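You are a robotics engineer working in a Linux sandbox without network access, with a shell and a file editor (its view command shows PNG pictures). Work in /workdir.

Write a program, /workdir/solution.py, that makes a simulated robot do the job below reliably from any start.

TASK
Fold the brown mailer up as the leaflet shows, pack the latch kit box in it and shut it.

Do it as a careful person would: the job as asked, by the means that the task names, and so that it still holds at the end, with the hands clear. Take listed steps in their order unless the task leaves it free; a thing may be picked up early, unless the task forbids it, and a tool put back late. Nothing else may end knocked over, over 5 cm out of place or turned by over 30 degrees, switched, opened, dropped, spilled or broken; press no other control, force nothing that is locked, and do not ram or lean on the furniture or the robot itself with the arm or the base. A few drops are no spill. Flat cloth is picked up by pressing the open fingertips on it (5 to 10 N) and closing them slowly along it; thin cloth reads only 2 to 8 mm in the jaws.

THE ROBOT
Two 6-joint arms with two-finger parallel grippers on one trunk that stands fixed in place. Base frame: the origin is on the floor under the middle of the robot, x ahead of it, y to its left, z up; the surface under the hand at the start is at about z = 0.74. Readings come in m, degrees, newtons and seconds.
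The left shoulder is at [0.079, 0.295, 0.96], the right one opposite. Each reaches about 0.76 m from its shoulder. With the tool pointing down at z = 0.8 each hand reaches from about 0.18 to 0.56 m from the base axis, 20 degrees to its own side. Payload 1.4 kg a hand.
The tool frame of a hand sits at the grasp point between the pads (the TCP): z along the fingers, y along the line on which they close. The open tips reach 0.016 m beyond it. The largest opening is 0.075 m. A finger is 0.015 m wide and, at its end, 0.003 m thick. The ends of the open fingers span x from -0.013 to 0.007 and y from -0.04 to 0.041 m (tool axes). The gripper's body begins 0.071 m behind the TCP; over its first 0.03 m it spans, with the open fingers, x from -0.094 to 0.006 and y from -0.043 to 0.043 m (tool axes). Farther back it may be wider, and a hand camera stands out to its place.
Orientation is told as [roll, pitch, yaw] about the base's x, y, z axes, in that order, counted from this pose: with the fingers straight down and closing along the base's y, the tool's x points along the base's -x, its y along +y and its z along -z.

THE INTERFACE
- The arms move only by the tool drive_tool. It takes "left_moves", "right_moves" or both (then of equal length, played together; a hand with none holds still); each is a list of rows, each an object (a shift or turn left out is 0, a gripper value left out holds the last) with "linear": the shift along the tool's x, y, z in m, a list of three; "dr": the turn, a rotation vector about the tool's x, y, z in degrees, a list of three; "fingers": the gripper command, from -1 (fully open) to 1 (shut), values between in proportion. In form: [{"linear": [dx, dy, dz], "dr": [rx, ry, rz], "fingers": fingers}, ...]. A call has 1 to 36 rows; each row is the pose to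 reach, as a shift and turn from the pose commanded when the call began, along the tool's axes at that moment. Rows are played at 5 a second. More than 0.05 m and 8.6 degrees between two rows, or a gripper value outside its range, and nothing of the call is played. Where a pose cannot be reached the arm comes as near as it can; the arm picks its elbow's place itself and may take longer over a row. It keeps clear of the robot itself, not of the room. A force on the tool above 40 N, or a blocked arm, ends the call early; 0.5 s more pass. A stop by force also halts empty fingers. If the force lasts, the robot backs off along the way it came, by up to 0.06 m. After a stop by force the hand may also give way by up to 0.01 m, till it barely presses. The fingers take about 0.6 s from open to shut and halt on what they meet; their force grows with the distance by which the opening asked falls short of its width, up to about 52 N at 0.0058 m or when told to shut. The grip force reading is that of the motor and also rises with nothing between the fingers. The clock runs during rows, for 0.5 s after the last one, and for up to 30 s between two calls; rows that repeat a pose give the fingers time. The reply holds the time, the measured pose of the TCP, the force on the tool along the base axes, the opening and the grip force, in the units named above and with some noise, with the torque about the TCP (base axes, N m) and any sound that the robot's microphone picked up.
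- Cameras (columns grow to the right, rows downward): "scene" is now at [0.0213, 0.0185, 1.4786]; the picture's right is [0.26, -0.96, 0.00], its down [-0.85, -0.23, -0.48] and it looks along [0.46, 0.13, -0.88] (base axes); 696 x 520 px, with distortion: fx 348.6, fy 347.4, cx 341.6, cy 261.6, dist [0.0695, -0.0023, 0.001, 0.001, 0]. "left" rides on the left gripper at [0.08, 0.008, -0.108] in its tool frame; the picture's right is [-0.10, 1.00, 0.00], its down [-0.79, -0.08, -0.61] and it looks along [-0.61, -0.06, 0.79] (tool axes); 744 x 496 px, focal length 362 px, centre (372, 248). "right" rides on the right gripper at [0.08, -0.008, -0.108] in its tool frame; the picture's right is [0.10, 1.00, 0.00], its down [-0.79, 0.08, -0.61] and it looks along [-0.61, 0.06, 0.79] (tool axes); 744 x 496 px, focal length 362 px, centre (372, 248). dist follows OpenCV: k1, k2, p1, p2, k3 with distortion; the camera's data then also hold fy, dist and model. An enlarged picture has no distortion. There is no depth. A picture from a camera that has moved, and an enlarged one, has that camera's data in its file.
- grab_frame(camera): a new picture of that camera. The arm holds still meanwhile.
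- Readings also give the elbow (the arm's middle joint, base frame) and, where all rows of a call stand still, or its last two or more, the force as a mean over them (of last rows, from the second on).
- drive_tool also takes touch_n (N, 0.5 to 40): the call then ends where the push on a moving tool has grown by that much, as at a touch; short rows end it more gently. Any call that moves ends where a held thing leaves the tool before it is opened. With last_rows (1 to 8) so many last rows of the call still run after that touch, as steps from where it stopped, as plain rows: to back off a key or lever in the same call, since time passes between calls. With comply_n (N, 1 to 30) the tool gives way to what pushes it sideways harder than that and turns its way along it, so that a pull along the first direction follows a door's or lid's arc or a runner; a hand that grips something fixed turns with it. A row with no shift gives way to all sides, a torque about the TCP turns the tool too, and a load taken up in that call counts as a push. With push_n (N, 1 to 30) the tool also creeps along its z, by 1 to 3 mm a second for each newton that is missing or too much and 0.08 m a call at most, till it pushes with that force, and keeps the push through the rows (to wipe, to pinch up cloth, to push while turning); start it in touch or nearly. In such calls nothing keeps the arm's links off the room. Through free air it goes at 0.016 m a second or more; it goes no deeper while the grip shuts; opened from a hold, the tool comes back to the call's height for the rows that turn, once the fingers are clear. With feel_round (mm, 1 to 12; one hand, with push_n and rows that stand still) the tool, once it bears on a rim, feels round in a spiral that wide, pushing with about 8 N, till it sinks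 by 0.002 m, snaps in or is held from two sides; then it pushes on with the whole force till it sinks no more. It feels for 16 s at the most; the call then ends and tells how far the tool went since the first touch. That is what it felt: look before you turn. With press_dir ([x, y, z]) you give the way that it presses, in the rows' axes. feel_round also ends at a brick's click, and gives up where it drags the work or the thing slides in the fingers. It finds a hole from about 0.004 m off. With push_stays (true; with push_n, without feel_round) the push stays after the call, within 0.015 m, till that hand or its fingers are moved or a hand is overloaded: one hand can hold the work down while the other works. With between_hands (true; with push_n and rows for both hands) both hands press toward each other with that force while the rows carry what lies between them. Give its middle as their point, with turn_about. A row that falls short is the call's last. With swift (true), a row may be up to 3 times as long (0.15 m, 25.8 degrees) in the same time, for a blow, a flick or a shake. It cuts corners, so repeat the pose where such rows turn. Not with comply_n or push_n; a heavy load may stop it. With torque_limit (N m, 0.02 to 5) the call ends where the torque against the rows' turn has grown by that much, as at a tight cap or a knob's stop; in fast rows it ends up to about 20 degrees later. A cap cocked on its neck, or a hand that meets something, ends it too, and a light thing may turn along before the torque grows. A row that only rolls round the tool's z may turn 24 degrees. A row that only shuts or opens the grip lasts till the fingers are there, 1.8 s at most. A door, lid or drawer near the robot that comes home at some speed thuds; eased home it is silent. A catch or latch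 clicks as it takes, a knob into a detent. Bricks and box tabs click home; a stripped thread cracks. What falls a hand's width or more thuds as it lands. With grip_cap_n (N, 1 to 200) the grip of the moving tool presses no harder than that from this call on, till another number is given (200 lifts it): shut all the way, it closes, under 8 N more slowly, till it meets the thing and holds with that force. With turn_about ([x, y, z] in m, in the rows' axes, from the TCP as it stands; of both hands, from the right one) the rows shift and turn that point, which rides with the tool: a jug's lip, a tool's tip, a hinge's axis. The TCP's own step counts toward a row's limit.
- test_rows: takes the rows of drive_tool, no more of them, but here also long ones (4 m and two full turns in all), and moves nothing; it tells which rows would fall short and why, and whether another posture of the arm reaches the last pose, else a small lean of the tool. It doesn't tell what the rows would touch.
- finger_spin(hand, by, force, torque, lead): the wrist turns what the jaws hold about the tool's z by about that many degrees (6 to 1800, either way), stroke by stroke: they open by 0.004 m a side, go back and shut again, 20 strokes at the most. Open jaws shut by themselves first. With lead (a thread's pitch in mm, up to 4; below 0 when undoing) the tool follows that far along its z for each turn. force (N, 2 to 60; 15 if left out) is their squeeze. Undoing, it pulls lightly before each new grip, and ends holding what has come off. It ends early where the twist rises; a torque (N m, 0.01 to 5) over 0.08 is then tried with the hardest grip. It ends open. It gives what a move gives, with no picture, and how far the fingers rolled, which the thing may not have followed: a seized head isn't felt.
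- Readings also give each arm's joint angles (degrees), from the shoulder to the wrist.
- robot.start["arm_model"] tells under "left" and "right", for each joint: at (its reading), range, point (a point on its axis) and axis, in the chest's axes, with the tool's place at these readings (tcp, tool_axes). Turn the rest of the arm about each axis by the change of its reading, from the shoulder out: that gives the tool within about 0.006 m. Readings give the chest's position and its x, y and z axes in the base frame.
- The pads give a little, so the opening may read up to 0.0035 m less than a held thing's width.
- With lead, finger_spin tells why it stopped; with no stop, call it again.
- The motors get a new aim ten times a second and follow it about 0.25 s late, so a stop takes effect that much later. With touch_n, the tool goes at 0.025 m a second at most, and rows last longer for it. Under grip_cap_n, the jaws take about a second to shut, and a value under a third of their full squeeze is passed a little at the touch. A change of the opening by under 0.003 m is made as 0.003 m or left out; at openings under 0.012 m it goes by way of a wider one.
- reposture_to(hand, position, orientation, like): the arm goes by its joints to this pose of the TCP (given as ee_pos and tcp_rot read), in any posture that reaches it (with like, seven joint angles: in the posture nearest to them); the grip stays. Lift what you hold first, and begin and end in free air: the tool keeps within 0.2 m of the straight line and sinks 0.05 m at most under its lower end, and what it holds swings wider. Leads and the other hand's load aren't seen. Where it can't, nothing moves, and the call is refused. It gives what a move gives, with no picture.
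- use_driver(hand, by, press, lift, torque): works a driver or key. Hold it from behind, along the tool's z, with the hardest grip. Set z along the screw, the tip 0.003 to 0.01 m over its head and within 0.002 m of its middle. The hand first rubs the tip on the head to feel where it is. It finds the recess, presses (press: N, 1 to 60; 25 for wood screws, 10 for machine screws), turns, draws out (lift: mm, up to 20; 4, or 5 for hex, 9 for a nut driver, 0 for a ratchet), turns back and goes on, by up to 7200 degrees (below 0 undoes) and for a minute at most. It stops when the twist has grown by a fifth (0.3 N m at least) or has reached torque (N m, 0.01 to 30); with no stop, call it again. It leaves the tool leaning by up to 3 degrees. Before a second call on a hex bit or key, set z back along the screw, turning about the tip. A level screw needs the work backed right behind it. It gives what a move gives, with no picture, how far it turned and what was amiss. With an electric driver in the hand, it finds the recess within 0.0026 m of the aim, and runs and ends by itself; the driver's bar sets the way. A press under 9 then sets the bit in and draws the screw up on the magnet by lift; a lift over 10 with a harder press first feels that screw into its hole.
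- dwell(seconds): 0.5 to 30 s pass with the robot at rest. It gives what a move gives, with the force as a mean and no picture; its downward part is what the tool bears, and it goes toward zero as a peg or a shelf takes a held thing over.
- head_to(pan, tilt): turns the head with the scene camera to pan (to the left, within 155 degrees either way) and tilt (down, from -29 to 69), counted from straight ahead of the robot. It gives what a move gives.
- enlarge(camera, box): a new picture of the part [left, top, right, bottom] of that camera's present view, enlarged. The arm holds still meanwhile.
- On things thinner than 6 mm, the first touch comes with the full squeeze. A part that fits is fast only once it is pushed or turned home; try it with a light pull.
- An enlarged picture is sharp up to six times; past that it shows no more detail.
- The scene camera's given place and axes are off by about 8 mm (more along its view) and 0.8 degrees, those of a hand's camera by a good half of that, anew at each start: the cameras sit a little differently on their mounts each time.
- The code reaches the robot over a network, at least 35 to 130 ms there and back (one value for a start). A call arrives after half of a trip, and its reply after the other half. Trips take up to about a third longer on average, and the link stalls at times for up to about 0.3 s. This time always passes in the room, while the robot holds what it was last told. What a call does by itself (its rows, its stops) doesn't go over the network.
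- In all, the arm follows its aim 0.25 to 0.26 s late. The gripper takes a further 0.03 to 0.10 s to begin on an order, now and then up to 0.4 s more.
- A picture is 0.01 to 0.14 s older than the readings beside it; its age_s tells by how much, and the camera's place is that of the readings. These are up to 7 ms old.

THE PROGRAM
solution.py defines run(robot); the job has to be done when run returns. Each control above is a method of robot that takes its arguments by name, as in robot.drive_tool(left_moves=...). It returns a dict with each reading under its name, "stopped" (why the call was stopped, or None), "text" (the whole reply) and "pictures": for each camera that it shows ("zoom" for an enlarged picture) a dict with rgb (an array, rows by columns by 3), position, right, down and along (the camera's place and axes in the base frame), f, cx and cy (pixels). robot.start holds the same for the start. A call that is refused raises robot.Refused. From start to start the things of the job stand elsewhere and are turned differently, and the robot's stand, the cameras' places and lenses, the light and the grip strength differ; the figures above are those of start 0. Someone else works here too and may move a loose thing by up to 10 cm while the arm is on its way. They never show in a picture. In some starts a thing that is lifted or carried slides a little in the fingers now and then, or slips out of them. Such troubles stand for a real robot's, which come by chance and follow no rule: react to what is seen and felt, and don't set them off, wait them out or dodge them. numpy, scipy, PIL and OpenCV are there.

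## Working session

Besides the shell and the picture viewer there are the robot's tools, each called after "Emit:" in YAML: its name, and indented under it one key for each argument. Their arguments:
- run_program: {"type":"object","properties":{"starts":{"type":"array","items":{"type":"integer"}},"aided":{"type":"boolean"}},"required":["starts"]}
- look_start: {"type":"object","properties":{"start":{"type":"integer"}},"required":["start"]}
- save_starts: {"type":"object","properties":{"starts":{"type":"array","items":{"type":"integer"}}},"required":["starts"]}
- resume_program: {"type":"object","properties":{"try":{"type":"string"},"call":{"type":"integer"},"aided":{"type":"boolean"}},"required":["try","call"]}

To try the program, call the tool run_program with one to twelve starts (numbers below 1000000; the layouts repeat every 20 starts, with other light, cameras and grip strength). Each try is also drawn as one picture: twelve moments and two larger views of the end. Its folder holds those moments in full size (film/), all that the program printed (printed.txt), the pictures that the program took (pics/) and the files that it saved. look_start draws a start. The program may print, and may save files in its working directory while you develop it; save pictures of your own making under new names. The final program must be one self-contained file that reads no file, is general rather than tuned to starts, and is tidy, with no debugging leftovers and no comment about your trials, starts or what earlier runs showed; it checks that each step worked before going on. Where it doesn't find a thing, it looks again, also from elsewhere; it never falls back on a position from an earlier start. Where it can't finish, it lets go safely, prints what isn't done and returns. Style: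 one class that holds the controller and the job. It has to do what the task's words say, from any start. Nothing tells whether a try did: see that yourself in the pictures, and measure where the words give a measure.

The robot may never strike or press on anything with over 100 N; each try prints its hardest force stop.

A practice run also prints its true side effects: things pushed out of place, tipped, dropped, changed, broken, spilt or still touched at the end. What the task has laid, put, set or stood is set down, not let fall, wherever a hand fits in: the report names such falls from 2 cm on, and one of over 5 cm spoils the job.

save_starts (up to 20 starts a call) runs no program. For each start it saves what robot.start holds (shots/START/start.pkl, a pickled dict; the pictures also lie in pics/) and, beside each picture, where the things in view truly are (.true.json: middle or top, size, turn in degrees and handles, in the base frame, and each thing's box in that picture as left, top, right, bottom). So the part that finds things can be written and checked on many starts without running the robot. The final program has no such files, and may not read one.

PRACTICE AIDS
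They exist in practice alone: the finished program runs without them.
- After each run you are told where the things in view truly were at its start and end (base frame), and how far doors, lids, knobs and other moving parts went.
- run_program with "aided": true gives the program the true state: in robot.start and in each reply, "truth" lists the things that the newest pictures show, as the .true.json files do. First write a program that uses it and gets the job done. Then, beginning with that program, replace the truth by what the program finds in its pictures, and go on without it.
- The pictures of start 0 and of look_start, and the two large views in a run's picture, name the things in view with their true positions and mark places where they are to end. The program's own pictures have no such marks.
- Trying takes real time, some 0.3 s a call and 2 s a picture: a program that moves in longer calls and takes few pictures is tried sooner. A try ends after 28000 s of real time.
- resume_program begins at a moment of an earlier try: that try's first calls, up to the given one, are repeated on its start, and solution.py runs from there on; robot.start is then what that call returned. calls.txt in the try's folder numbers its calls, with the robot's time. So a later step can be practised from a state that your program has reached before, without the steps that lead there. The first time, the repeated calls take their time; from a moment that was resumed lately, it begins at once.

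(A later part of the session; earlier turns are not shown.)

```bash
cd /workdir; cat src/00_base.py src/20_control.py
```

```text
"""Fold a roll-end mailer, pack the latch kit box in it and shut it.

Lengths in the mailer's frame are in mm: u runs to the right along the hinge of the lid, v from
the front wall to the back wall, w up from the table. The base frame is in metres. A hand's pose
is that of the point between its fingertips.
"""
from contextlib import suppress
from types import SimpleNamespace

import cv2
import numpy as np
from scipy.optimize import least_squares
from scipy.spatial.distance import cdist
from scipy.spatial.transform import Rotation

HANDS = ("left", "right")
SIDE = {"left": -1, "right": 1}
OTHER = {"left": "right", "right": "left"}
TABLE = 0.74
CARD = 2.8
KIT = (104.0, 50.0, 28.0)
ROW_TIME = 0.2
CREASE_TIME = 15
TRIES = 5

# Frames (x, y, yaw) at which the arms work best: for the flat blank, for the mailer once its lid
# stands up, and for the kit box while it waits.
BLANK_PLACE = np.array([0.36, 0.03, -np.pi / 2])
BOX_PLACE = np.array([0.415, 0.03, -np.pi / 2])
KIT_PLACE = np.array([0.55, -0.23, -2.1])
BENCH = np.array([(x, y, TABLE) for x in (0.15, 0.8) for y in (-0.5, 0.55)])
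HEAD_POSES = ((0, 60), (25, 55), (-25, 55), (0, 45))

# The arm: its six joints among the seven readings, the fingertips in the tool frame, and how far
# friction keeps each joint behind its command.
JOINTS = [0, 1, 3, 4, 5, 6]
TOOL_DOWN = np.diag([-1.0, 1.0, -1.0])
TIP = np.array([0.007, 0.0, 0.014])
LAG = np.radians([0.25, 0.75, 0.65, 0.5, 0.45, 0.4])
# How far plans keep from the joints' limits; the elbow stays well bent.
MARGINS = np.array([(0.03, -0.03)] * 2 + [(0.5, -0.03)] + [(0.03, -0.03)] * 3)
STIFFNESS = np.array([80.0, 80.0, 80.0, 10.0, 10.0, 10.0])
# What lies between the motors and the links: give under weight (rad per N m) and play (rad).
GIVE = np.array([0.0, 0.76, 0.47, 5.3, 5.8, 0.0]) * 1e-3
PLAY_BY_MOTION = np.array([3.3, 1.1, 0.5, 0.5, 1.15, 1.1]) * 1e-3
PLAY_BY_WEIGHT = np.array([0.0, 0.0, 0.0, 2.0, 2.0, 0.0]) * 1e-3
# An arm's own errors, as mean and spread: six joint zeros, the shift and the tilt of its foot,
# the fingers' place across the tool, and the turn of the hand camera.
ERROR_MEAN = np.array([0, 5, 2.5, 0, 0, 0, 0, 0, -0.7, 0, 0, -1.1, 0, 0, 0]) * 1e-3
ERROR_SPREAD = np.array([20, 6, 7, 25, 25, 40, 15, 15, 1.5, 3, 20, 0.8, 6, 6, 6]) * 1e-3

# The right half of the flat blank's outline.
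HALF_BLANK = np.array([
    (0, -110.5), (5.5, -112.2), (9.5, -116.3), (11, -121.8), (90, -121.8), (90, -120.3),
    (119, -118.3), (144, -104.5), (144, -66), (140, -62), (156.3, -60.6), (156.3, -56.5),
    (223.5, -53.5), (223.5, 53.5), (156.3, 56.5), (156.3, 60.6), (140, 62), (144, 66),
    (144, 104.5), (119, 118.3), (90, 120.3), (82, 124), (91, 125.5), (100, 131), (109, 139),
    (118, 149), (127, 160), (135.5, 173), (135.5, 212), (82.2, 230.5), (82.2, 236.5),
    (77.3, 236.5), (77.3, 270), (75.5, 279), (70.5, 286.7), (63, 291.7), (54, 293.5), (0, 293.5)])
BLANK = np.vstack([HALF_BLANK, (HALF_BLANK * [-1, 1])[-2:0:-1]])
SLOTS = [np.array([(84.3, 18.6), (84.3, 43.2), (88.7, 43.2), (88.7, 18.6)])[::a * b] * [a, b]
         for a in (1, -1) for b in (1, -1)]

# The panels of the right half: the panel each hangs on, and its crease's place and direction.
HINGES = {
    "front": (None, (0, -59), (-1, 0)), "back": (None, (0, 59), (1, 0)),
    "lid": ("back", (0, 121.9), (1, 0)), "tuck": ("lid", (0, 236.5), (1, 0)),
    "front_ear": ("front", (90, 0), (0, -1)), "back_ear": ("back", (90, 0), (0, -1)),
    "outer": (None, (93.2, 0), (0, -1)), "top": ("outer", (156.3, 0), (0, -1)),
    "inner": ("top", (163.1, 0), (0, -1)), "wing": ("lid", (82.2, 0), (0, -1))}
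MIDDLE = ("front", "back", "lid", "tuck")
# Their outlines, counterclockwise; None is the floor.
OUTLINES = {
    None: [(93.2, -59), (93.2, 59)], "front": [(90, -121.8), (90, -59)],
    "back": [(90, 59), (90, 121.9)], "lid": [(82.2, 121.9), (82.2, 236.5)],
    "tuck": [(77.3, 236.5), (77.3, 272), (70.5, 286.7), (56, 293.5)],
    "front_ear": [(90, -62), (90, -120.3), (119, -118.3), (144, -104.5), (144, -62)],
    "back_ear": [(90, 62), (144, 62), (144, 104.5), (119, 118.3), (90, 120.3)],
    "outer": [(93.2, -60.6), (156.3, -60.6), (156.3, 60.6), (93.2, 60.6)],
    "top": [(156.3, -56.5), (163.1, -56.5), (163.1, 56.5), (156.3, 56.5)],
    "inner": [(163.1, -56.5), (223.5, -53.5), (223.5, 53.5), (163.1, 56.5)],
    "wing": [(82.2, 124), (91, 125.5), (109, 139), (127, 160), (135.5, 173), (135.5, 212),
             (82.2, 230.5)]}
FLAT = dict.fromkeys([*MIDDLE] + [f"{hand} {panel}" for hand in HANDS for panel in HINGES
                                  if panel not in MIDDLE], 0.0)


class Setback(Exception):
    """A step was cut short, and may be tried again."""


class Unfinished(Exception):
    """The job cannot be taken further."""


def unit(v):
    v = np.asarray(v, float)
    return v / np.linalg.norm(v)


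def cross(a, b):
    return np.stack([a[..., 1] * b[..., 2] - a[..., 2] * b[..., 1],
                     a[..., 2] * b[..., 0] - a[..., 0] * b[..., 2],
                     a[..., 0] * b[..., 1] - a[..., 1] * b[..., 0]], -1)


def turn(vector):
    return cv2.Rodrigues(np.asarray(vector, float))[0]


def turn_vector(rotation):
    return Rotation.from_matrix(rotation).as_rotvec()


def read_pose(reply, hand):
    rotation = Rotation.from_euler("xyz", reply[hand + "_tcp_rot"], degrees=True).as_matrix()
    return np.array(reply[hand + "_ee_pos"]), rotation @ TOOL_DOWN


def read_arm(start, hand):
    model, chest = start["arm_model"][hand], np.array(start["chest position"])
    axes = np.array(model["axis"])[JOINTS]
    at = np.radians(model["at"])[JOINTS]
    return SimpleNamespace(
        at=at, limits=np.radians(model["range"])[JOINTS],
        points=np.array(model["point"])[JOINTS] + chest,
        axes=axes / np.linalg.norm(axes, axis=1)[:, None], tcp=np.array(model["tcp"]) + chest,
        tool=Rotation.from_matrix(np.array(model["tool_axes"]).T).as_matrix(),
        error=ERROR_MEAN.copy(), aim=at.copy(), way=np.zeros(6), sent=at.copy(),
        command=read_pose(start, hand), opening=0.075, force=np.zeros(6))


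def chain(arm, q):
    """The TCP, the tool's axes, and each joint's point and axis, as the motors read them."""
    rotation, shift = np.eye(3), np.zeros(3)
    points, axes = np.empty((6, 3)), np.empty((6, 3))
    for i in range(6):
        points[i], axes[i] = rotation @ arm.points[i] + shift, rotation @ arm.axes[i]
        rotation = rotation @ turn(arm.axes[i] * (q[i] - arm.at[i]))
        shift = points[i] - rotation @ arm.points[i]
    return rotation @ arm.tcp + shift, rotation @ arm.tool, points, axes


def error_terms(arm, q, way):
    """The fingertips' pose as read, its Jacobian, and its error: a known part, and one column
    for each of the arm's own errors."""
    tcp, tool, points, axes = chain(arm, q)
    tip = tcp + tool @ TIP
    jacobian = np.vstack([cross(axes, tip - points).T, axes.T])
    masses = np.array([0.0, 1.47, 0.98, 0.47, 0.4, 0.7])[:, None]
    centres = np.array([points[0], (points[1] + points[2]) / 2, (points[2] + points[3]) / 2,
                        (points[3] + points[5]) / 2, points[5], tcp + tool @ [-0.04, 0, -0.09]])
    levers = (np.cumsum((masses * centres)[::-1], 0)[::-1]
              - np.cumsum(masses[::-1], 0)[::-1] * points)
    weight = 9.81 * (axes[:, 1] * levers[:, 0] - axes[:, 0] * levers[:, 1])
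    known = jacobian @ (GIVE * weight + PLAY_BY_WEIGHT * np.tanh(weight / 0.1)
                        - PLAY_BY_MOTION * way)
    known[:3] += (0.0004 * tool[:, 2] - 0.0011 * np.array([axes[1, 1], -axes[1, 0], 0.0])
                  - 0.002 * (points[3] - points[1]))
    columns = np.zeros((6, 12))
    columns[:, :6] = jacobian
    columns[:3, 6:9] = np.eye(3)
    columns[:3, 9:11] = cross(np.eye(3)[:2], tip - points[0]).T
    columns[3:5, 9:11] = np.eye(2)
    columns[:3, 11] = tool[:, 0]
    return tip, tool, jacobian, known, columns


def true_pose(arm, q, way):
    tip, tool, jacobian, known, columns = error_terms(arm, q, way)
    error = known + columns @ arm.error[:12]
    return tip + error[:3], turn(error[3:]) @ tool, jacobian


def solve_joints(arm, tip, tool, q, way=0.0, as_read=False):
    """Joint readings near q for a pose, and by how much (m) they miss it. The tool's turn
    yields before its place."""
    q = q.copy()
    scale = np.array([1, 1, 1, 0.05, 0.05, 0.05])
    low, high = (arm.limits if as_read else arm.limits + MARGINS).T
    for _ in range(40):
        if as_read:
            at, axes, points, joint_axes = chain(arm, q)
            jacobian = np.vstack([cross(joint_axes, at - points).T, joint_axes.T])
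        else:
            at, axes, jacobian = true_pose(arm, q, way)
        miss = np.r_[tip - at, turn_vector(tool @ axes.T)] * scale
        jacobian = jacobian * scale[:, None]
        for _ in range(6):
            step = np.linalg.solve(jacobian.T @ jacobian + 1e-6 * np.eye(6), jacobian.T @ miss)
            blocked = ((q <= low) & (step < -1e-9)) | ((q >= high) & (step > 1e-9))
            if not blocked.any():
                break
            jacobian[:, blocked] = 0
        largest = np.abs(step).max()
        q = np.clip(q + step * min(1.0, 0.4 / max(largest, 1e-9)), low, high)
        if largest < 2e-4:
            break
    return q, float(np.linalg.norm(miss))


def goal(place, axes, opening=0.0, force=(0, 0, 0), torque=(0, 0, 0)):
    """Where a hand is to be, how far open (mm), and how it is to push (N) and twist (N m) there."""
    return np.array(place, float), axes, opening, np.array([*force, *torque], float)


def shifted(target, shift=(0, 0, 0), back=0.0):
    """A goal moved by `shift` and drawn `back` along its fingers, with no push."""
    place, axes, opening, _ = target
    return goal(place + shift - back * axes[:, 2], axes, opening)


def tool_axes(along, camera):
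    """The tool frame with its fingers pointing `along` and its camera on the side `camera`."""
    z = unit(along)
    x = unit(camera - (camera @ z) * z)
    return np.column_stack([x, cross(z, x), z])


def leaning(toward, tilt, camera):
    """The tool frame whose fingers lean by `tilt` toward one bearing, with the camera at another
    (degrees from the u axis)."""
    toward, tilt, camera = np.radians([toward, tilt, camera])
    return (turn(tilt * np.array([np.sin(toward), -np.cos(toward), 0]))
            @ tool_axes([0, 0, -1], np.array([np.cos(camera), np.sin(camera), 0])))


def pad(place, axes, opening, force=(0, 0, 0), facing=1):
    """The goal that puts the tip of one pad at `place`: the one facing along the tool's y, or
    (facing -1) against it."""
    return goal(place + facing * axes[:, 1] * opening / 2, axes, opening, force)


def poke(place, normal, axes, force=(0, 0, 0)):
    """The goal in which the shut fingers' end, coming along `normal`, meets a face at `place`."""
    middle = place - normal * (np.abs(normal @ axes) @ [5.5, 3.0, 0.0])
    return goal(middle + axes @ [5.5, 0, -1], axes, 0, force)


def folded(panel, angles):
    """The turn and the shift that take a panel from the flat blank to where it is folded."""
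    if panel is None:
        return np.eye(3), np.zeros(3)
    parent, place, direction = HINGES[panel]
    rotation, shift = folded(parent, angles)
    own = turn(np.radians(angles.get(panel, 0.0)) * np.array([*direction, 0.0]))
    pivot = np.array([*place, CARD / 2])
    return rotation @ own, shift + rotation @ (pivot - own @ pivot)


def on_panel(panel, place, **angles):
    rotation, shift = folded(panel, angles)
    return rotation @ place + shift


def to_base(frame, points):
    """Points of a frame (x, y, yaw) on the table, given in mm, in the base frame."""
    return np.asarray(points, float) @ turn([0, 0, frame[2]]).T / 1000 + [*frame[:2], TABLE]


def to_frame(frame, points):
    return (np.asarray(points, float) - [*frame[:2], TABLE]) @ turn([0, 0, frame[2]]) * 1000


def lifted(outline, w):
    outline = np.asarray(outline, float)
    return np.concatenate([outline, np.full(outline.shape[:-1] + (1,), float(w))], -1)


def moved(picture, correction):
    """The picture with its camera shifted and turned by `correction`."""
    rotation = turn(correction[3:6])
    return {**picture, "position": picture["position"] + correction[:3],
            **{key: rotation @ picture[key] for key in ("right", "down", "along")}}


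def project(picture, points):
    offset = points - picture["position"]
    depth = np.maximum(offset @ picture["along"], 1e-3)
    x, y = offset @ picture["right"] / depth, offset @ picture["down"] / depth
    if "dist" in picture:
        k1, k2, p1, p2, k3 = picture["dist"]
        r = np.minimum(x * x + y * y, 4.0)
        gain = 1 + r * (k1 + r * (k2 + r * k3))
        x, y = (x * gain + 2 * p1 * x * y + p2 * (r + 2 * x * x),
                y * gain + p1 * (r + 2 * y * y) + 2 * p2 * x * y)
    return np.stack([picture["cx"] + picture["f"] * x,
                     picture["cy"] + picture.get("fy", picture["f"]) * y], -1)


def sample(image, pixels):
    pixels = pixels.astype(np.float32)
    return cv2.remap(image, pixels[..., 0], pixels[..., 1], cv2.INTER_LINEAR,
                     borderMode=cv2.BORDER_REPLICATE)


def warmth(rgb):
    """High on brown card, low on the bench and on the robot."""
    smooth = cv2.GaussianBlur(rgb.astype(np.float32), (0, 0), 0.7)
    return smooth[..., 0] - 0.5 * (smooth[..., 1] + smooth[..., 2])


def blank_edges():
    """Points along the blank's plain edges, with their outward normals."""
    points, normals = [], []
    for outline in [BLANK] + SLOTS:
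        for a, b in zip(outline, np.roll(outline, -1, 0)):
            count = int(np.linalg.norm(b - a) / 4)
            for k in range(count if count > 1 else 0):
                u, v = a + (b - a) * (k + 0.5) / count
                at_tab = abs(u) > 222 and 17 < abs(v) < 45
                at_cut = (135 < abs(u) < 150 and 58 < abs(v) < 64
                          or 80 < abs(u) < 100 and 118 < v < 132)
                if not (at_tab or at_cut):
                    points.append((u, v, CARD))
                    normals.append(unit([b[1] - a[1], a[0] - b[0], 0]))
    return np.array(points), np.array(normals)


def match_edges(picture, image, points, normals, reach, hidden=None):
    """Where, within `reach` pixels of each edge point, the image falls off most steeply outward.
    Gives the points that found an edge, with the edge's pixel and normal."""
    at = project(picture, points)
    along = project(picture, points + 0.001 * cross(normals, np.array([0.0, 0, 1]))) - at
    out = along[:, ::-1] * [1, -1] / np.maximum(np.linalg.norm(along, axis=1), 1e-9)[:, None]
    out *= np.sign(np.sum(out * (project(picture, points + 0.001 * normals) - at), 1))[:, None]
    seen = np.all((at > 4) & (at < np.array(image.shape[::-1]) - 5), 1)
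    if hidden is not None:
        seen[seen] = ~hidden[at[seen, 1].astype(int), at[seen, 0].astype(int)]
    index = np.flatnonzero(seen)
    if len(index) < 20:
        return index[:0], at[:0], out[:0]
< truncated lines 333-467 >
...ef in_base(self, hand, target):
        """A goal in the base frame. For the left hand, goals are mirrored: u runs to the left."""
        place, axes, opening, force = target
        mirror = np.array([SIDE[hand], 1, 1])
        basis = turn([0, 0, self.frame[2]]) * mirror
        return (to_base(self.frame, place * mirror), basis @ axes * [1, SIDE[hand], 1],
                opening / 1000, np.r_[basis @ force[:3], SIDE[hand] * basis @ force[3:]])

    def commands(self, plans):
        """Rows of (joint command, opening) for plans of (joint aim, opening, force). Each joint
        is led by its lag and by what the force bends it. Long steps are split."""
        rows = {hand: [] for hand in plans}
        for k in range(max(len(plan) for plan in plans.values())):
            starts, parts = {}, 1
            for hand, plan in plans.items():
                arm = self.arms[hand]
                starts[hand] = arm.sent
                q, arm.opening, arm.force = plan[min(k, len(plan) - 1)]
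                arm.way = np.clip(arm.way + (q - arm.aim) / 0.002, -1, 1)
                lead = LAG * arm.way + arm.force @ error_terms(arm, q, 0.0)[2] / STIFFNESS
                arm.aim, arm.sent = q, np.clip(q + lead, *(arm.limits + [0.005, -0.005]).T)
                (p0, r0), (p1, r1) = chain(arm, starts[hand])[:2], chain(arm, arm.sent)[:2]
                parts = max(parts, np.linalg.norm(p1 - p0) / 0.047,
                            np.degrees(np.linalg.norm(turn_vector(r1 @ r0.T))) / 8.2)
            for hand, start in starts.items():
                steps = np.linspace(start, self.arms[hand].sent, int(np.ceil(parts)) + 1)[1:]
                rows[hand] += [(q, self.arms[hand].opening) for q in steps]
        return rows

    def play(self, plans, **options):
        commands = self.commands(plans)
        count = max(len(rows) for rows in commands.values())
        for part in np.array_split(np.arange(count), int(np.ceil(count / 36))):
            moves = {hand + "_moves": [] for hand in plans}
            for hand, rows in commands.items():
                arm = self.arms[hand]
                origin, axes = arm.command
                for q, opening in (rows[k] for k in part):
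                    arm.command = chain(arm, q)[:2]
                    moves[hand + "_moves"].append({
                        "linear": (axes.T @ (arm.command[0] - origin)).tolist(),
                        "dr": np.degrees(turn_vector(axes.T @ arm.command[1])).tolist(),
                        "fingers": float(np.clip(1 - opening / 0.0375, -1, 1))})
            try:
                self.reply = self.robot.drive_tool(**moves, **options)
            except self.robot.Refused as refusal:
                self.give_up_move(str(refusal))
            self.clicks += str(self.reply.get("heard")).count("click")
            if self.reply["stopped"] or "out of reach" in self.reply["text"]:
                self.give_up_move(self.reply["stopped"] or "a pose was out of reach")

    def give_up_move(self, reason):
        for hand, arm in self.arms.items():
            arm.aim = arm.sent = self.joints(hand)
            arm.command, arm.way, arm.force = read_pose(self.reply, hand), np.zeros(6), np.zeros(6)
        raise Setback(reason)

    def posture(self, hand, tip, tool, near):
        q, miss = solve_joints(self.arms[hand], tip, tool, near)
        if miss > 0.02:
            raise Setback(f"the {hand} arm does not reach its place")
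        return q

    def move(self, speed=80.0, **goals):
        """Move hands in straight lines through goals of the mailer's frame, at `speed` mm a
        second. Two hands reach their goals in step."""
        plans = {hand: [] for hand in goals}
        state = {hand: (*true_pose(self.arms[hand], self.arms[hand].aim, 0.0)[:2],
                        self.arms[hand].opening, self.arms[hand].force) for hand in goals}
        for k in range(max(len(way) for way in goals.values())):
            ends, count = {}, 1
            for hand, way in goals.items():
                ends[hand] = self.in_base(hand, way[min(k, len(way) - 1)])
                length = np.linalg.norm(ends[hand][0] - state[hand][0]) * 1000
                angle = np.linalg.norm(turn_vector(ends[hand][1] @ state[hand][1].T))
                count = max(count, length / (speed * ROW_TIME), np.degrees(angle) / 6,
                            abs(ends[hand][2] - state[hand][2]) / 0.02,
                            np.linalg.norm(ends[hand][3] - state[hand][3]) / 2)
            count = int(np.ceil(count - 0.01))
            for hand, plan in plans.items():
                (p0, r0, o0, f0), (p1, r1, o1, f1) = state[hand], ends[hand]
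                spin = turn_vector(r1 @ r0.T)
                for share in np.arange(1, count + 1) / count:
                    q = self.posture(hand, p0 + share * (p1 - p0), turn(share * spin) @ r0,
                                     plan[-1][0] if plan else self.arms[hand].aim)
                    plan.append((q, o0 + share * (o1 - o0), f0 + share * (f1 - f0)))
            state = ends
        self.play(plans)

    def grip(self, hand, opening, cap=200):
        """Set a hand's jaws (mm), squeezing with `cap` N at most."""
        arm = self.arms[hand]
        self.play({hand: [(arm.aim, opening / 1000, arm.force)]}, grip_cap_n=cap)

    def swing(self, **goals):
        """Move arms by their joints to (joint aims, opening in mm)."""
        count = 1
        for hand, (q, _) in goals.items():
            arm = self.arms[hand]
            poses = [chain(arm, step)[:2] for step in np.linspace(arm.aim, q, 11)]
            for (p0, r0), (p1, r1) in zip(poses, poses[1:]):
                count = max(count, 10 * np.linalg.norm(p1 - p0) / 0.036,
                            10 * np.degrees(np.linalg.norm(turn_vector(r1 @ r0.T))) / 6.5)
        self.play({hand: [(step, opening / 1000, np.zeros(6))
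                          for step in np.linspace(self.arms[hand].aim, q, int(np.ceil(count)) + 1)[1:]]
                   for hand, (q, opening) in goals.items()})

    def reach(self, **goals):
        """Swing hands through free air to one goal each."""
        self.swing(**{hand: (self.posture(hand, *self.in_base(hand, target)[:2], self.arms[hand].at),
                             target[2]) for hand, target in goals.items()})

    def park(self, *hands):
        """Take hands to their own sides, out of the scene camera's view of the work."""
        self.swing(**{hand: (self.posture(hand, np.array([0.24, -0.44 * SIDE[hand], 0.95]), TOOL_DOWN,
                                          self.arms[hand].at), 0.0) for hand in hands})

    def wait(self, seconds):
        self.reply = self.robot.dwell(seconds=seconds)

    def let_go(self):
        """Ease off, open the jaws, draw both hands back along their fingers, and park them."""
        with suppress(Setback):
            if self.has_kit():
                self.set_kit_aside()
        for hand in sorted(HANDS, key=lambda hand: hand == self.holder):
            with suppress(Setback):
                self.move(**{hand: [self.aimed(hand)]})
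                if self.gap(hand) > 1:
                    self.grip(hand, min(self.gap(hand) + 12, 75))
            for shift, back in ((0, 0, 5), 50), ((20, 0, 20), 40), ((20, 0, 50), 0):
                with suppress(Setback):
                    if self.aimed(hand)[0][2] < 190:
                        self.move(**{hand: [shifted(self.aimed(hand), shift, back)]})
            with suppress(Setback):
                self.park(hand)
            self.settle(hand)
        self.holder = None

    def settle(self, hand):
        """Give an arm its command outright, which a stopped move leaves in doubt."""
        arm = self.arms[hand]
        tcp, tool = chain(arm, arm.sent)[:2]
        angles = Rotation.from_matrix(tool @ TOOL_DOWN).as_euler("xyz", degrees=True)
        with suppress(self.robot.Refused):
            self.reply = self.robot.reposture_to(
                hand=hand, position=tcp.tolist(), orientation=angles.tolist(),
                like=self.reply[hand + "_joint angles"])
            arm.command = tcp, tool

    # ---- Looking ----

    def look(self, points, margin=12):
        """An enlarged, corrected picture of the scene round some points of the base frame."""
        pixels = project(moved(self.scene, self.scene_error), points)
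        low, high = pixels.min(0) - margin, pixels.max(0) + margin
        size = np.array([4, 3]) * max(29, *((high - low) / [4, 3]))
        size = np.minimum(size, [692, 519])
        corner = np.clip((low + high - size) / 2, 0, [696, 520] - size)
        box = [int(v) for v in (*corner, *(corner + size))]
        picture = self.robot.enlarge(camera="scene", box=box)["pictures"]["zoom"]
        return moved(picture, self.scene_error)

    def turn_head(self, pan, tilt):
        if np.abs(np.subtract(self.reply["head pan, tilt"], (pan, tilt))).max() > 1:
            self.reply = self.robot.head_to(pan=pan, tilt=tilt)
            self.scene = self.robot.grab_frame(camera="scene")["pictures"]["scene"]

    def capsules(self):
        """Rough shapes round both arms: two ends and a radius each."""
        shapes = []
        for hand, arm in self.arms.items():
            q = self.joints(hand)
            tip, tool, _ = true_pose(arm, q, 0.0)
            points, axes = chain(arm, q)[2:]
            in_tool = [((-52, 0, -105), (-52, 0, -190), 58), ((73, 0, -130), (-20, 0, -130), 17),
                       ((-51, -25, -100), (-51, 25, -100), 58), ((73, 0, -130), (73, 0, -130), 30)]
            for y in np.array([1, -1]) * (self.gap(hand) / 2 + 3):
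                in_tool += [((-6, y, -3), (-16, y, -60), 12), ((-18, y, -35), (-45, y, -70), 28)]
            shapes += [(tip + tool @ a / 1000, tip + tool @ b / 1000, r / 1000) for a, b, r in in_tool]
            shapes += [(points[2], points[3], 0.06), (points[3], points[4], 0.05),
                       (points[4] - 0.07 * axes[4], points[4] + 0.07 * axes[4], 0.045)]
        return shapes

    def measure(self, frame, shape, loose, reaches=(24, 14, 9, 5)):
        """Fit the mailer near a frame, as it was or with some creases bent to `shape`. Tells
        whether the picture bears the fit out."""
        guesses = [self.creases] + [{**self.creases, **shape}] * bool(shape)
        extent = np.vstack([to_base(frame, pose_model(creases)[2]) for creases in guesses])
        view = make_view(self.look(extent), self.capsules())
        fit = fit_mailer(view, frame, guesses, loose, reaches)
        self.note("measure", view, fit)
        if agreement(view, *fit) < 0.7:
            return False
        self.frame, self.creases = fit
        self.frame[2] = (self.frame[2] + 1.5 * np.pi) % (2 * np.pi) - 1.5 * np.pi
        return True

    def locate(self, shape=None):
        """Measure the mailer where it should be."""
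        shape = shape or {}
        standing = [wall for wall in ("front", "back") if self.creases[wall] > 20 and wall not in shape]
        if not self.measure(self.frame, shape, [*shape, *standing], (14, 9, 5)):
            raise Setback("the mailer is not as expected")

    def search(self, shape):
        """Look for the mailer, if need be all over the bench, with any crease at any angle."""
        if self.measure(self.frame, shape, [*FLAT]):
            return
        for pose in HEAD_POSES:
            self.turn_head(*pose)
            frames = search_mailer(self.look(BENCH), self.frame, self.creases)
            if any(self.measure(frame, shape, [*FLAT]) for frame in [*frames, self.frame]):
                self.turn_head(*HEAD_POSES[0])
                return
        raise Unfinished("the mailer was lost from sight")

    def find_blank(self):
        """Find the flat blank, and correct the scene camera by its known shape."""
        self.scene_error = np.zeros(6)
        for pose in HEAD_POSES:
            self.turn_head(*pose)
            for frame in search_mailer(self.look(BENCH), BLANK_PLACE, FLAT):
                fit = fit_blank(self.look(to_base(frame, lifted(BLANK, 0))), frame,
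                                [0.008] * 3 + [0.012] * 3 + [0.05, 0.05, 0.2], (24, 16, 8, 4, 3))
                if fit and fit.share > 0.7 and fit.count > 200:
                    self.frame, self.scene_error, self.creases = fit.frame, fit.camera, dict(FLAT)
                    self.note("blank")
                    return
        raise Unfinished("the flat mailer was not found")

    def view_postures(self, hand):
        """Varied postures in which a hand's camera sees the blank."""
        arm, postures = self.arms[hand], []
        centre = to_base(self.frame, (25 * SIDE[hand], 35, 0))
        outward = unit((centre - arm.points[0]) * [1, 1, 0])
        for roll, lean, side in ((-75, 20, 0), (-40, 35, -25), (0, 10, 0), (0, 40, 0),
                                 (40, 30, 25), (75, 20, 0), (100, 35, -15)):
            for extra in sorted(range(-45, 45, 5), key=abs):
                along = (turn(outward * np.radians(side * SIDE[hand]))
                         @ (outward * np.tan(np.radians(lean + extra)) - [0, 0, 1]))
                tool = tool_axes(along, -outward) @ turn([0, 0, np.radians(roll * SIDE[hand])])
                sight = tool @ unit([-0.38, 0, 0.92])
                tip = centre - 0.31 * sight - tool @ ([0.08, 0, -0.108] - TIP)
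                q, miss = solve_joints(arm, tip, tool, arm.at)
                room = np.hypot(*(centre - 0.31 * sight - arm.points[0])[:2])
                if miss < 0.001 and tip[2] > TABLE + 0.07 and tip[0] > 0.2 and room > 0.145:
                    postures.append(q)
                    break
        return postures

    def calibrate(self, hand):
        """Learn an arm's errors from its camera's views of the flat blank."""
        arm, views = self.arms[hand], []
        for q in self.view_postures(hand):
            self.swing(**{hand: (q, 75.0)})
            self.wait(0.5)
            picture = self.robot.grab_frame(camera=hand)["pictures"][hand]
            fit = fit_blank(picture, self.frame, [0.03] * 3 + [0.1] * 3 + [1e-6] * 3,
                            (40, 30, 20, 12, 6, 3, 3), gripper_mask(hand))
            views.append((picture, fit, self.joints(hand), arm.way.copy()))
        self.park(hand)
        self.note("views", views)
        good = [view for view in views if view[1] and view[1].share > 0.75]
        if len(good) < 4:
            raise Setback(f"the {hand} camera did not make out the mailer")
        tcp, tool = chain(arm, views[0][2])[:2]
        seen = find_fingertips([view[0] for view in views], tool)
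        if seen is None:
            raise Setback(f"the {hand} camera did not make out the fingertips")
        error, misses = fit_errors(arm, good, tool.T @ (seen - tcp))
        self.note("calibration", hand, misses * 1000, tool.T @ (seen - tcp) * 1000)
        if np.median(misses) > 0.002:
            raise Setback(f"the views of the {hand} camera do not agree")
        arm.error = error
```

```bash
cd /workdir; sed -n 1,45p src/20_control.py; cat src/07_moves.py src/30_prepare.py
```

```text
class MailerJob:
    """The controller of the two arms, and the job."""

    def __init__(self, robot):
        self.robot = robot
        self.reply = robot.start
        self.arms = {hand: read_arm(robot.start, hand) for hand in HANDS}
        self.scene = robot.start["pictures"]["scene"]
        self.scene_error = np.zeros(6)
        self.frame = BLANK_PLACE.copy()
        self.creases = dict(FLAT)
        self.holder = None
        self.high = False
        self.clicks = 0

    # ---- Moving ----

    def joints(self, hand):
        rough = np.radians(self.reply[hand + "_joint angles"])[JOINTS]
        return solve_joints(self.arms[hand], *read_pose(self.reply, hand), rough, as_read=True)[0]

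    def gap(self, hand):
        return self.reply[hand + "_opening"] * 1000

    def where(self, hand):
        """Where the fingertips are, in the mailer's frame as that hand counts it."""
        arm = self.arms[hand]
        tip = true_pose(arm, self.joints(hand), arm.way)[0]
        return to_frame(self.frame, tip) * [SIDE[hand], 1, 1]

    def aimed(self, hand):
        """The goal that a hand was last given, without its push."""
        arm, mirror = self.arms[hand], np.array([SIDE[hand], 1, 1])
        tip, tool, _ = true_pose(arm, arm.aim, 0.0)
        axes = (turn([0, 0, self.frame[2]]) * mirror).T @ tool * [1, SIDE[hand], 1]
        return goal(to_frame(self.frame, tip) * mirror, axes, arm.opening * 1000)

    def in_base(self, hand, target):
        """A goal in the base frame. For the left hand, goals are mirrored: u runs to the left."""
        place, axes, opening, force = target
        mirror = np.array([SIDE[hand], 1, 1])
        basis = turn([0, 0, self.frame[2]]) * mirror
        return (to_base(self.frame, place * mirror), basis @ axes * [1, SIDE[hand], 1],
                opening / 1000, np.r_[basis @ force[:3], SIDE[hand] * basis @ force[3:]])

def tipped(target, tip):
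    """A goal that goes along when the mailer is tipped over its edge on the hand's side."""
    place, axes, opening, force = target
    rotation, pivot = turn([0, np.radians(tip), 0]), np.array([93.0, 0, 0])
    return pivot + rotation @ (place - pivot), rotation @ axes, opening, force


def by_front(tip=0.0, press=0.0):
    """The goal of a hand that holds the front wall."""
    return tipped(goal((40, -59, 38), leaning(180, 45, 0), 0, (0, 0, -press)), tip)


def by_lid(high=False, tip=0.0, press=0.0, back=88.5, opening=0.0):
    """The goal of a hand that holds the lid, with the back wall standing at the angle `back`."""
    place = on_panel("back", (*((55, 225) if high else (62, 175)), CARD / 2), back=back)
    axes = turn([np.radians(back - 90), 0, 0]) @ leaning(180, 58, 0)
    return tipped(goal(place, axes, opening, (0, 0, -press)), tip)


def along(course, value):
    """A table's other columns, interpolated at a value of its first."""
    return [np.interp(value, course[:, 0], column) for column in course.T[1:]]


# For each small flap: where the fingertip pushes it, how the hand leans at first and at last
# (see `leaning`), and the push.
FLAP_PUSHES = {
    "back_ear": ((130, 77, 0), (190, 58, -80), (135, 55, -120), 1.5),
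    "front_ear": ((130, -77, 0), (175, 62, -90), (160, 55, -110), 1.5),
    "wing": ((124, 192, 0), (190, 58, -80), (135, 55, -120), 2.5)}

# Rolling a side wall in: the inner wall's slope; the creases outer and top; the fingertip's
# distance from the inner crease; how the hand leans; its opening; the push.
ROLL_COURSE = np.array([
    (16, 10, 3, 46, 165, 62, -95, 0, 0.5), (55, 42, 7, 46, 165, 60, -95, 0, 1.1),
    (100, 86, 8, 46, 140, 45, -90, 0, 1.3), (120, 91, 17, 46, 130, 41, -90, 30, 2.2),
    (150, 90, 46, 46, 120, 38, -90, 62, 2.2), (180, 90, 78, 46, 112, 36, -90, 66, 2.4),
    (220, 90, 88, 48, 100, 34, -90, 50, 2.4), (245, 90, 90, 51, 88, 33, -90, 33, 1.5),
    (270, 90, 90, 52, 90, 33, -90, 10, 0.0)])

# The kit box's way into the mailer, round the front of the open wing.
KIT_ROUTE = ((260, -10, 30), (170, -15, 92), (7, -12, 92), (7, -3, 70), (7, 3, 24))

# Tucking the lid in: the tuck flap's slope; the lid's crease; the front fingertip's distance from
# the flap's crease; the hand's roll; the rear fingertip's gap to the lid; the push along v and w.
TUCK_COURSE = np.array([
    (25, 0, 48, -5, 40, 0, 0), (50, 3, 48, -7, 35, -0.3, -0.5), (72, 11, 48, -10, 25, -0.3, -1.8),
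    (98, 14, 48, -12, 15, 0.4, -3.2), (126, 14, 46, -12, 0, 0.8, -4), (144, 29, 42, -12, 0, -0.3, -4.5),
    (160, 45, 38, -2, 0, 0, -4.5), (175, 60, 35, 12, 0, 0.4, -4.5), (183, 70, 28, 18, 0, 0.4, -4.5)])


    # ---- The kit box ----

    def find_kit(self):
        """The kit box's frame, from a wide picture and a close one."""
        for pose in HEAD_POSES:
            self.turn_head(*pose)
            kit = fit_kit(self.look(BENCH))
            if kit is not None:
                kit = fit_kit(self.look(kit_corners(kit), 25), kit[:2])
            if kit is not None:
                self.turn_head(*HEAD_POSES[0])
                self.note("kit", kit)
                return kit
        raise Unfinished("the kit box was not found")

    def over_kit(self, kit, height, opening=0.0, lean=(0, 0)):
        """The right hand's goal above a kit box, with the jaws across its short side. It leans
        about the tool's x and y."""
        axes = leaning(0, 0, np.degrees(kit[2] - self.frame[2])) @ turn([*lean, 0])
        place = to_frame(self.frame, to_base(kit, (0, 0, height + 25 * abs(lean[0]))))
        return goal(place + axes[:, 0] * 7, axes, opening)

    def plan_grip(self, kit):
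        """The kit box's frame taken the handier way round, and the lean that the reach demands."""
        arm, options = self.arms["right"], []
        for yaw in kit[2], kit[2] + np.pi:
            frame = np.array([*kit[:2], yaw])
            tip, tool = self.in_base("right", self.over_kit(frame, 25))[:2]
            q, miss = solve_joints(arm, tip, tool, arm.at)
            lean = turn_vector(tool.T @ true_pose(arm, q, 0.0)[1])[:2]
            options.append((miss - 0.001 * np.cos(yaw - KIT_PLACE[2]), frame, lean))
        return min(options, key=lambda option: option[0])[1:]

    def has_kit(self):
        return self.arms["right"].opening == 0 and abs(self.gap("right") - KIT[1]) < 5

    def take_kit(self, kit):
        """Grip the kit box and lift it just clear. Tells the lean that it keeps in the jaws."""
        kit, lean = self.plan_grip(kit)
        self.reach(right=self.over_kit(kit, 85, 75, lean))
        now = fit_kit(self.look(kit_corners(kit), 60), kit[:2])
        self.note("hover", now, lean)
        if now is not None and (np.hypot(*(now - kit)[:2]) > 0.008 or abs(np.sin(now[2] - kit[2])) > 0.2):
            raise Setback("the kit box has been moved")
        self.move(right=[self.over_kit(kit, 40, 75, lean)])
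        self.move(40, right=[self.over_kit(kit, 8, 75, lean)])
        if self.where("right")[2] > self.aimed("right")[0][2] + 7:
            raise Setback("a finger came down on the kit box")
        self.grip("right", 0, 30)
        self.note("gripped")
        if not self.has_kit():
            raise Setback("the kit box was missed")
        self.carry_kit(self.over_kit(kit, 24, 0, lean))
        return lean * [0, 1]

    def carry_kit(self, *goals):
        self.move(right=goals)
        if not self.has_kit():
            raise Setback("the kit box slipped")

    def set_kit_aside(self, lean=(0, 0)):
        """Set the held kit box down at its waiting place, by way of the front if the box is up."""
        place, axes = self.aimed("right")[:2]
        if self.creases["right inner"] > 45 and place[0] < 200:
            self.carry_kit(*(goal(at, axes) for at in ((*place[:2], 92), *KIT_ROUTE[1::-1])))
        self.carry_kit(self.over_kit(KIT_PLACE, 24, 0, lean), self.over_kit(KIT_PLACE, 14, 0, lean))
        self.move(20, right=[self.over_kit(KIT_PLACE, 8, 0, lean)])
        self.grip("right", 75)
        self.move(right=[self.over_kit(KIT_PLACE, 70, 75, lean)])

    def clear_kit(self):
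        """Take the kit box out of the way of the folding."""
        kit = self.find_kit()
        if np.hypot(*(kit - KIT_PLACE)[:2]) > 0.015 or abs(np.sin(kit[2] - KIT_PLACE[2])) > 0.25:
            self.set_kit_aside(self.take_kit(kit))
            self.park("right")
            return False
        return True

    # ---- Placing the mailer ----

    def is_at(self, target, slack=1.0):
        return np.all(np.abs(self.frame - target) < slack * np.array([0.007, 0.015, 0.045]))

    def drag(self, target):
        """Slide the mailer toward a frame under two fingertips on its flat side flaps."""
        start = self.frame

        def spot(hand, share, w, press=0.0, pull=0.0):
            ends = [to_frame(start, to_base(start + k * (target - start), (135 * SIDE[hand], 20, w)))
                    * [SIDE[hand], 1, 1] for k in (share, share + 0.1)]
            axes = turn([0, 0, SIDE[hand] * (target[2] - start[2])]) @ leaning(170, 25, -15)
            return goal(ends[0], axes, 0, pull * unit(ends[1] - ends[0]) - [0, 0, press])

        self.reach(**{hand: spot(hand, 0, 70) for hand in HANDS})
        self.move(150, **{hand: [spot(hand, 0, 12)] for hand in HANDS})
        self.move(30, **{hand: [spot(hand, 0, 3), spot(hand, 0, 3, 6)] for hand in HANDS})
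        self.move(60, **{hand: [spot(hand, k, 3, 6, 2.5) for k in (0.1, 0.4, 0.8, 1.15)]
                         + [spot(hand, 1.15, 3), spot(hand, 1.15, 70)] for hand in HANDS})
        self.frame = start + 0.9 * (target - start)
        if not self.measure(self.frame, {}, []):
            self.park(*HANDS)
            self.search({})

    def square_up(self, slack=1.0):
        """Bring the mailer, while its side flaps lie flat, to where both arms reach all round it."""
        for _ in range(8):
            if self.is_at(BLANK_PLACE, slack):
                return
            self.drag(BLANK_PLACE)
            self.note("dragged")
        raise Setback("the mailer did not slide to its place")
```

```bash
cd /workdir; cat src/40_fold.py
```

```text
    # ---- Holding ----

    def pin(self, hand, u, v, force, opening):
        """Pin the card to the table with two fingertips, so that it cannot turn either."""
        axes = leaning(180, 45, 0)
        self.move(150, **{hand: [goal((u + 30, v, 100), axes, opening), goal((u, v, 12), axes, opening)]})
        self.move(30, **{hand: [goal((u, v, 3.5), axes, opening),
                                goal((u, v, 3.5), axes, opening, (0, 0, -force))]})

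    def unpin(self, hand):
        here = self.aimed(hand)
        self.move(40, **{hand: [here, shifted(here, (0, 0, 12))]})
        self.move(150, **{hand: [shifted(here, (30, 0, 97))]})

    def clamp_front(self, hand):
        """Grip the front wall, which then stands upright in the jaws."""
        axes = leaning(180, 45, 0)
        self.reach(**{hand: goal((90, -64, 110), axes, 50)})
        self.locate()
        self.move(**{hand: [goal((45, -64, 75), axes, 50), goal((40, -64, 38), axes, 50)]})
        self.move(**{hand: [goal((40, -62, 38), axes, 25), by_front()]})
        self.move(**{hand: [by_front(), by_front(), by_front(press=8)]})
        if self.gap(hand) < 0.5:
            raise Setback("the front wall was missed")

    def unclamp_front(self, hand):
        axes = leaning(180, 45, 0)
        self.move(**{hand: [by_front()]})
        self.grip(hand, 30)
        self.move(**{hand: [goal((45, -60, 75), axes, 30), goal((80, -60, 110), axes, 30)]})

    def take_lid(self, hand):
        """Grip the upright lid, above its wing if that is folded."""
        high = self.creases[hand + " wing"] > 45
        back = min(self.creases["back"] + self.creases["lid"] / 2, 90)
        around = by_lid(high, back=back, opening=70)
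        self.reach(**{hand: shifted(around, back=100)})
        self.move(**{hand: [around, by_lid(high, back=back, opening=10)]})
        self.grip(hand, 0, 4)
        self.move(50, **{hand: [by_lid(high, back=(back + 88.5) / 2), by_lid(high)]})
        self.grip(hand, 0)
        self.note("lid")
        if self.gap(hand) < 0.5:
            raise Setback("the lid was missed")
        self.move(**{hand: [by_lid(high, press=8)]})
        self.leave_lid()
        self.holder, self.high = hand, high

    def leave_lid(self):
        if self.holder:
            hand, self.holder = self.holder, None
            self.move(50, **{hand: [by_lid(self.high)]})
            self.grip(hand, 70)
            self.move(150, **{hand: [shifted(by_lid(self.high, opening=70), back=100)]})

    def steady(self, hand):
        """Have a hand hold the mailer by its lid, at the place for the rest of the work."""
        if self.holder != hand:
            self.take_lid(hand)
            self.locate({"back": 88.5})
        aim = BOX_PLACE + [0.008, 0, 0] * np.sign(BOX_PLACE - self.frame)
        for _ in range(3):
            if self.is_at(BOX_PLACE, 1.3):
                break
            self.move(**{hand: [by_lid(self.high)]})
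            self.frame = aim.copy()
            self.move(40, **{hand: [by_lid(self.high)]})
            self.locate()
            aim += 0.7 * (BOX_PLACE - self.frame)
        self.move(**{hand: [by_lid(self.high, press=8)]})
        self.note("steady")

    # ---- Folding ----

    def sweep(self, hand, path, angles, limit=2.0):
        """Push a panel round its crease. `path` gives the hand's goal and the panel's axes at
        an angle; the push is adapted to how far the soft wrist stays behind."""
        extra = np.zeros(3)
        for first, last in zip(angles, angles[1:]):
            goals = []
            for angle in np.linspace(first, last, 3)[1:]:
                target, axes = path(angle)
                goals.append(goal(*target[:3], target[3][:3] + axes @ extra))
            self.move(50, **{hand: goals})
            behind = axes.T @ (target[0] - self.where(hand))
            extra = np.clip(extra + 0.1 * behind, np.negative(limit), limit)
            self.note("sweep", last, behind)

    def prise_front(self, hand):
        """Crease the flat front wall with one hand, so that it keeps a gap: one fingertip pins
        the card behind the crease, the other pad squeezes the wall's edge and is swung up."""
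        span, hinge = 70.5, np.array([-1.0, 0, 0])
        pin = np.array([55, -121.8 + span, CARD])

        def at(angle, press, gap, rise=0.0, share=1.0):
            end = on_panel("front", (55, -121.8, 0), front=angle) - [0, max(gap, 0), 0]
            axes, middle = tool_axes(cross(end - pin, hinge), -hinge), (pin + end) / 2
            twist = cross(pin - middle, np.array([0, 0, -press / 1000])) * share
            return goal(middle - axes[:, 2] + [0, 0, rise], axes, span + gap, (0, 0, -press),
                        twist + 0.1 * min(angle / 13, 1) * hinge)

        self.reach(**{hand: at(0, 0, 4.5, 80)})
        for _ in range(2):
            self.locate()
            self.move(150, **{hand: [at(0, 0, 4.5, 40), at(0, 0, 4.5, 8)]})
            self.move(20, **{hand: [at(0, 0, 4.5), at(0, 20, 4.5, share=0.3)]})
            self.grip(hand, span - 12, 12)
            self.note("bite")
            self.move(**{hand: [at(0, 22, -12, share=0.6)]})
            self.move(**{hand: [at(angle, 22, -12) for angle in range(6, 37, 6)]})
            self.note("prised")
            self.grip(hand, span + 4.5)
            self.move(60, **{hand: [at(36, 6, 4.5), at(36, 0, 4.5, share=0), at(36, 0, 4.5, 40, 0)]})

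    def raise_front(self, hand, other):
        """Get a pad under the front wall's edge, and fold the wall well past upright."""
        axes = turn([np.radians(12), 0, 0]) @ leaning(180, 15, 0)

        def at(angle, push=1.0):
            slope = np.radians(max(78, angle))
            face = folded("front", {"front": angle})[0]
            place = (on_panel("front", (65, -121.8, 0), front=angle)
                     + 12 * np.array([0, np.cos(slope), -np.sin(slope)]))
            force = push * face @ [0, np.interp(angle, (20, 70), (3.5, 0)),
                                   np.interp(angle, (132, 146), (3.5, 8))]
            return pad(place, axes, 40, force, facing=-1), face

        self.square_up(2)
        if self.creases["front"] < 20:
            self.prise_front(hand)
            self.locate()
        first = max(20, self.creases["front"] - 10)
        start = at(first, 0)[0]
        self.reach(**{hand: shifted(start, (0, -8, 50)), other: goal((70, 36, 100), leaning(180, 45, 0))})
        self.pin(other, 40, 34, 17, 36)
        self.move(**{hand: [shifted(start, (0, -8, 0))]})
        self.move(20, **{hand: [goal(*start[:3], (0, 3, 0))]})
        self.sweep(hand, at, [first] + [a for a in (30, 45, 60, 75, 90, 110, 130, 140, 147) if a > first])
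        self.wait(CREASE_TIME)
        self.note("over")
        self.move(60, **{hand: [at(a, max(a - 85, 0) / 55)[0] for a in range(130, 69, -10)]})
        self.move(**{hand: [shifted(at(70)[0], (0, -5, 60))]})
        self.unpin(other)

    def raise_back(self, hand, other):
        """Tip the mailer by its front wall to get a finger under the lid's wing, and lift by
        that. Then fold the back wall over by the lid, the other hand holding clear of it."""
        def under(u, w, tilt):
            return poke(np.array([u, 198, w]), np.zeros(3), leaning(172, tilt, -95))

        def at(angle, push=1.0, u=66):
            angles = {"back": angle, "lid": 6 * push}
            face = folded("lid", angles)[0]
            axes = leaning(172, np.interp(angle, (10, 20, 75, 120), (74, 78, 78, 66)), -95)
            place = on_panel("lid", (u, 192, 0), **angles)
            return poke(place, face[:, 2], axes, push * face @ [0.3, -0.4, 1.8]), face

        if self.creases["back"] < 20:
            self.square_up(2)
            self.reach(**{hand: under(175, 70, 60)})
            self.clamp_front(other)
            self.move(**{hand: [under(160, 8, 60)], other: [by_front(10)]})
            self.note("tipped")
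            self.move(50, **{hand: [under(120, 10, 63), under(90, 17, 68), under(76, 22, 72)]})
            self.unclamp_front(other)
            self.pin(other, 25, 0, 15, 40)
            self.locate({"back": 8, hand + " wing": 15})
            self.sweep(hand, lambda angle: at(angle, u=76), [5, 20, 30, 45, 60, 75], (0, 0, 2))
            self.move(60, **{hand: [at(a, max(a - 35, 0) / 40, 76)[0] for a in range(66, 20, -9)]})
            self.unpin(other)
            self.locate({"back": 30})
            if self.creases["back"] < 15:
                raise Setback("the finger did not get under the lid")
            first = 21
        else:
            first = min(self.creases["back"] - 10, 66)
            self.reach(**{hand: shifted(at(first, 0, 175)[0], (0, 0, 30)),
                          other: goal((195, 0, 100), leaning(180, 45, 0))})
            self.move(**{hand: [at(first, 0, 150)[0], at(first, 0)[0]]})
        self.pin(other, 165, 0, 20, 70)
        self.move(60, **{hand: [at(a, max(a - 35, 0) / 40)[0] for a in np.linspace(first, 75, 7)]})
        self.sweep(hand, at, [75, 90, 105, 120, 132, 142], (0, 0, 2))
        self.wait(CREASE_TIME)
        self.note("over")
        self.move(**{hand: [at(a, max(a - 80, 0) / 60)[0] for a in range(130, 69, -10)]})
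        self.move(**{hand: [shifted(at(70)[0], (100, 5, 10))]})
        self.unpin(other)

    def fold_flap(self, hand, flap):
        """Fold an ear or a wing well past square with a fingertip, and let it spring back."""
        place, first, last, force = FLAP_PUSHES[flap]
        self.steady(OTHER[hand])
        stand = {"front": self.creases["front"], "back": 89 if flap == "wing" else 87}

        def at(angle, push=1.0):
            angles = {**stand, flap: angle}
            face = folded(flap, angles)[0]
            axes = leaning(*(np.array(first) + np.subtract(last, first) * max(angle, 0) / 142))
            return poke(on_panel(flap, place, **angles), face[:, 2], axes, force * push * face[:, 2]), face

        start = at(-24, 0)[0]
        self.reach(**{hand: shifted(start, (60, 0, 10 if flap == "wing" else 50))})
        self.move(**{hand: [shifted(start, (25, 0, 5)), start]})
        self.sweep(hand, at, [-24, 15, 45, 75, 100, 120, 135, 144], 1.5)
        self.wait(CREASE_TIME)
        self.note("over")
        self.move(**{hand: [at(a, max(a - 80, 0) / 60)[0] for a in range(130, 59, -10)]})
        self.move(150, **{hand: [shifted(at(60)[0], (60, 0, 30))]})

    def right_front(self, hand):
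        """Nudge the front wall upright."""
        def at(angle, push=0.0):
            face = folded("front", {"front": angle})[0]
            return poke(on_panel("front", (55, -111, 0), front=angle), face[:, 2],
                        leaning(165, 35, 0), push * face[:, 2])

        self.reach(**{hand: shifted(at(62), (30, 0, 50))})
        self.move(**{hand: [at(62)]})
        self.move(30, **{hand: [at(77, 0.3), at(92, 0.8), at(92, 0.8)]})
        self.move(60, **{hand: [at(75), shifted(at(62), (30, 0, 50))]})
        self.note("righted")

    def roll_side(self, hand):
        """Tip the mailer to get a finger under a side flap, stand the outer wall up, and roll
        the inner wall over the ears into the box."""
        other = OTHER[hand]

        def at(slope):
            outer, top, far, *lean, opening, push = along(ROLL_COURSE, slope)
            angles = {"outer": outer, "top": top, "inner": slope - outer - top}
            face = folded("inner", angles)[0]
            place = on_panel("inner", (163.1 + far, -5, -2 * (slope < 200)), **angles)
            return pad(place, leaning(*lean), opening, push * face[:, 2], facing=-1), face

        self.steady(other)
        if self.creases["front"] < 83:
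            self.right_front(hand)
        # A wing that leans forward would catch the rising flap, so the lid leans back if it can.
        back = 76 if self.creases[other + " outer"] < 45 else 86
        axes = at(16)[0][1]
        self.reach(**{hand: goal((260, -5, 70), axes)})
        self.move(**{hand: [goal((245, -5, 9), axes)], other: [by_lid(tip=7, back=back)]})
        self.note("tipped")
        self.move(50, **{hand: [goal((210, -5, 9), axes), goal((207, -5, 25), axes)]})
        self.move(50, **{hand: [at(22)[0], at(26)[0]],
                         other: [by_lid(back=back), by_lid(back=back, press=8)]})
        self.sweep(hand, at, [26, 55, 85, 110, 120, 135], 1.0)
        self.move(**{other: [by_lid(press=8)]})
        self.sweep(hand, at, [135, 150, 165, 180, 200, 220, 245], 1.0)
        self.clicks = 0
        self.move(**{hand: [at(270)[0]]})
        self.note("closed")
        self.latch(hand)

    def latch(self, hand):
        """Pinch a rolled wall lightly, and press its tabs home with the palm."""
        axes = leaning(90, 45, -90)

        def at(w, opening, press=0.0):
            return goal((88.5, 25, w), axes, opening, (0, 0, -press), (0.04 * press, 0, 0))

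        self.move(30, **{hand: [goal((88.5, -5, 14), leaning(90, 33, -90), 14), at(18, 14), at(16, 9)]})
        self.grip(hand, 0, 3)
        self.move(20, **{hand: [at(10, 0, 4), at(8, 0, 20), at(8, 0, 20)]})
        self.note("pressed")
        self.move(20, **{hand: [at(12, 0)]})
        self.grip(hand, 25)
        self.move(**{hand: [shifted(at(12, 25), back=100), goal((190, -30, 110), axes, 25)]})
```

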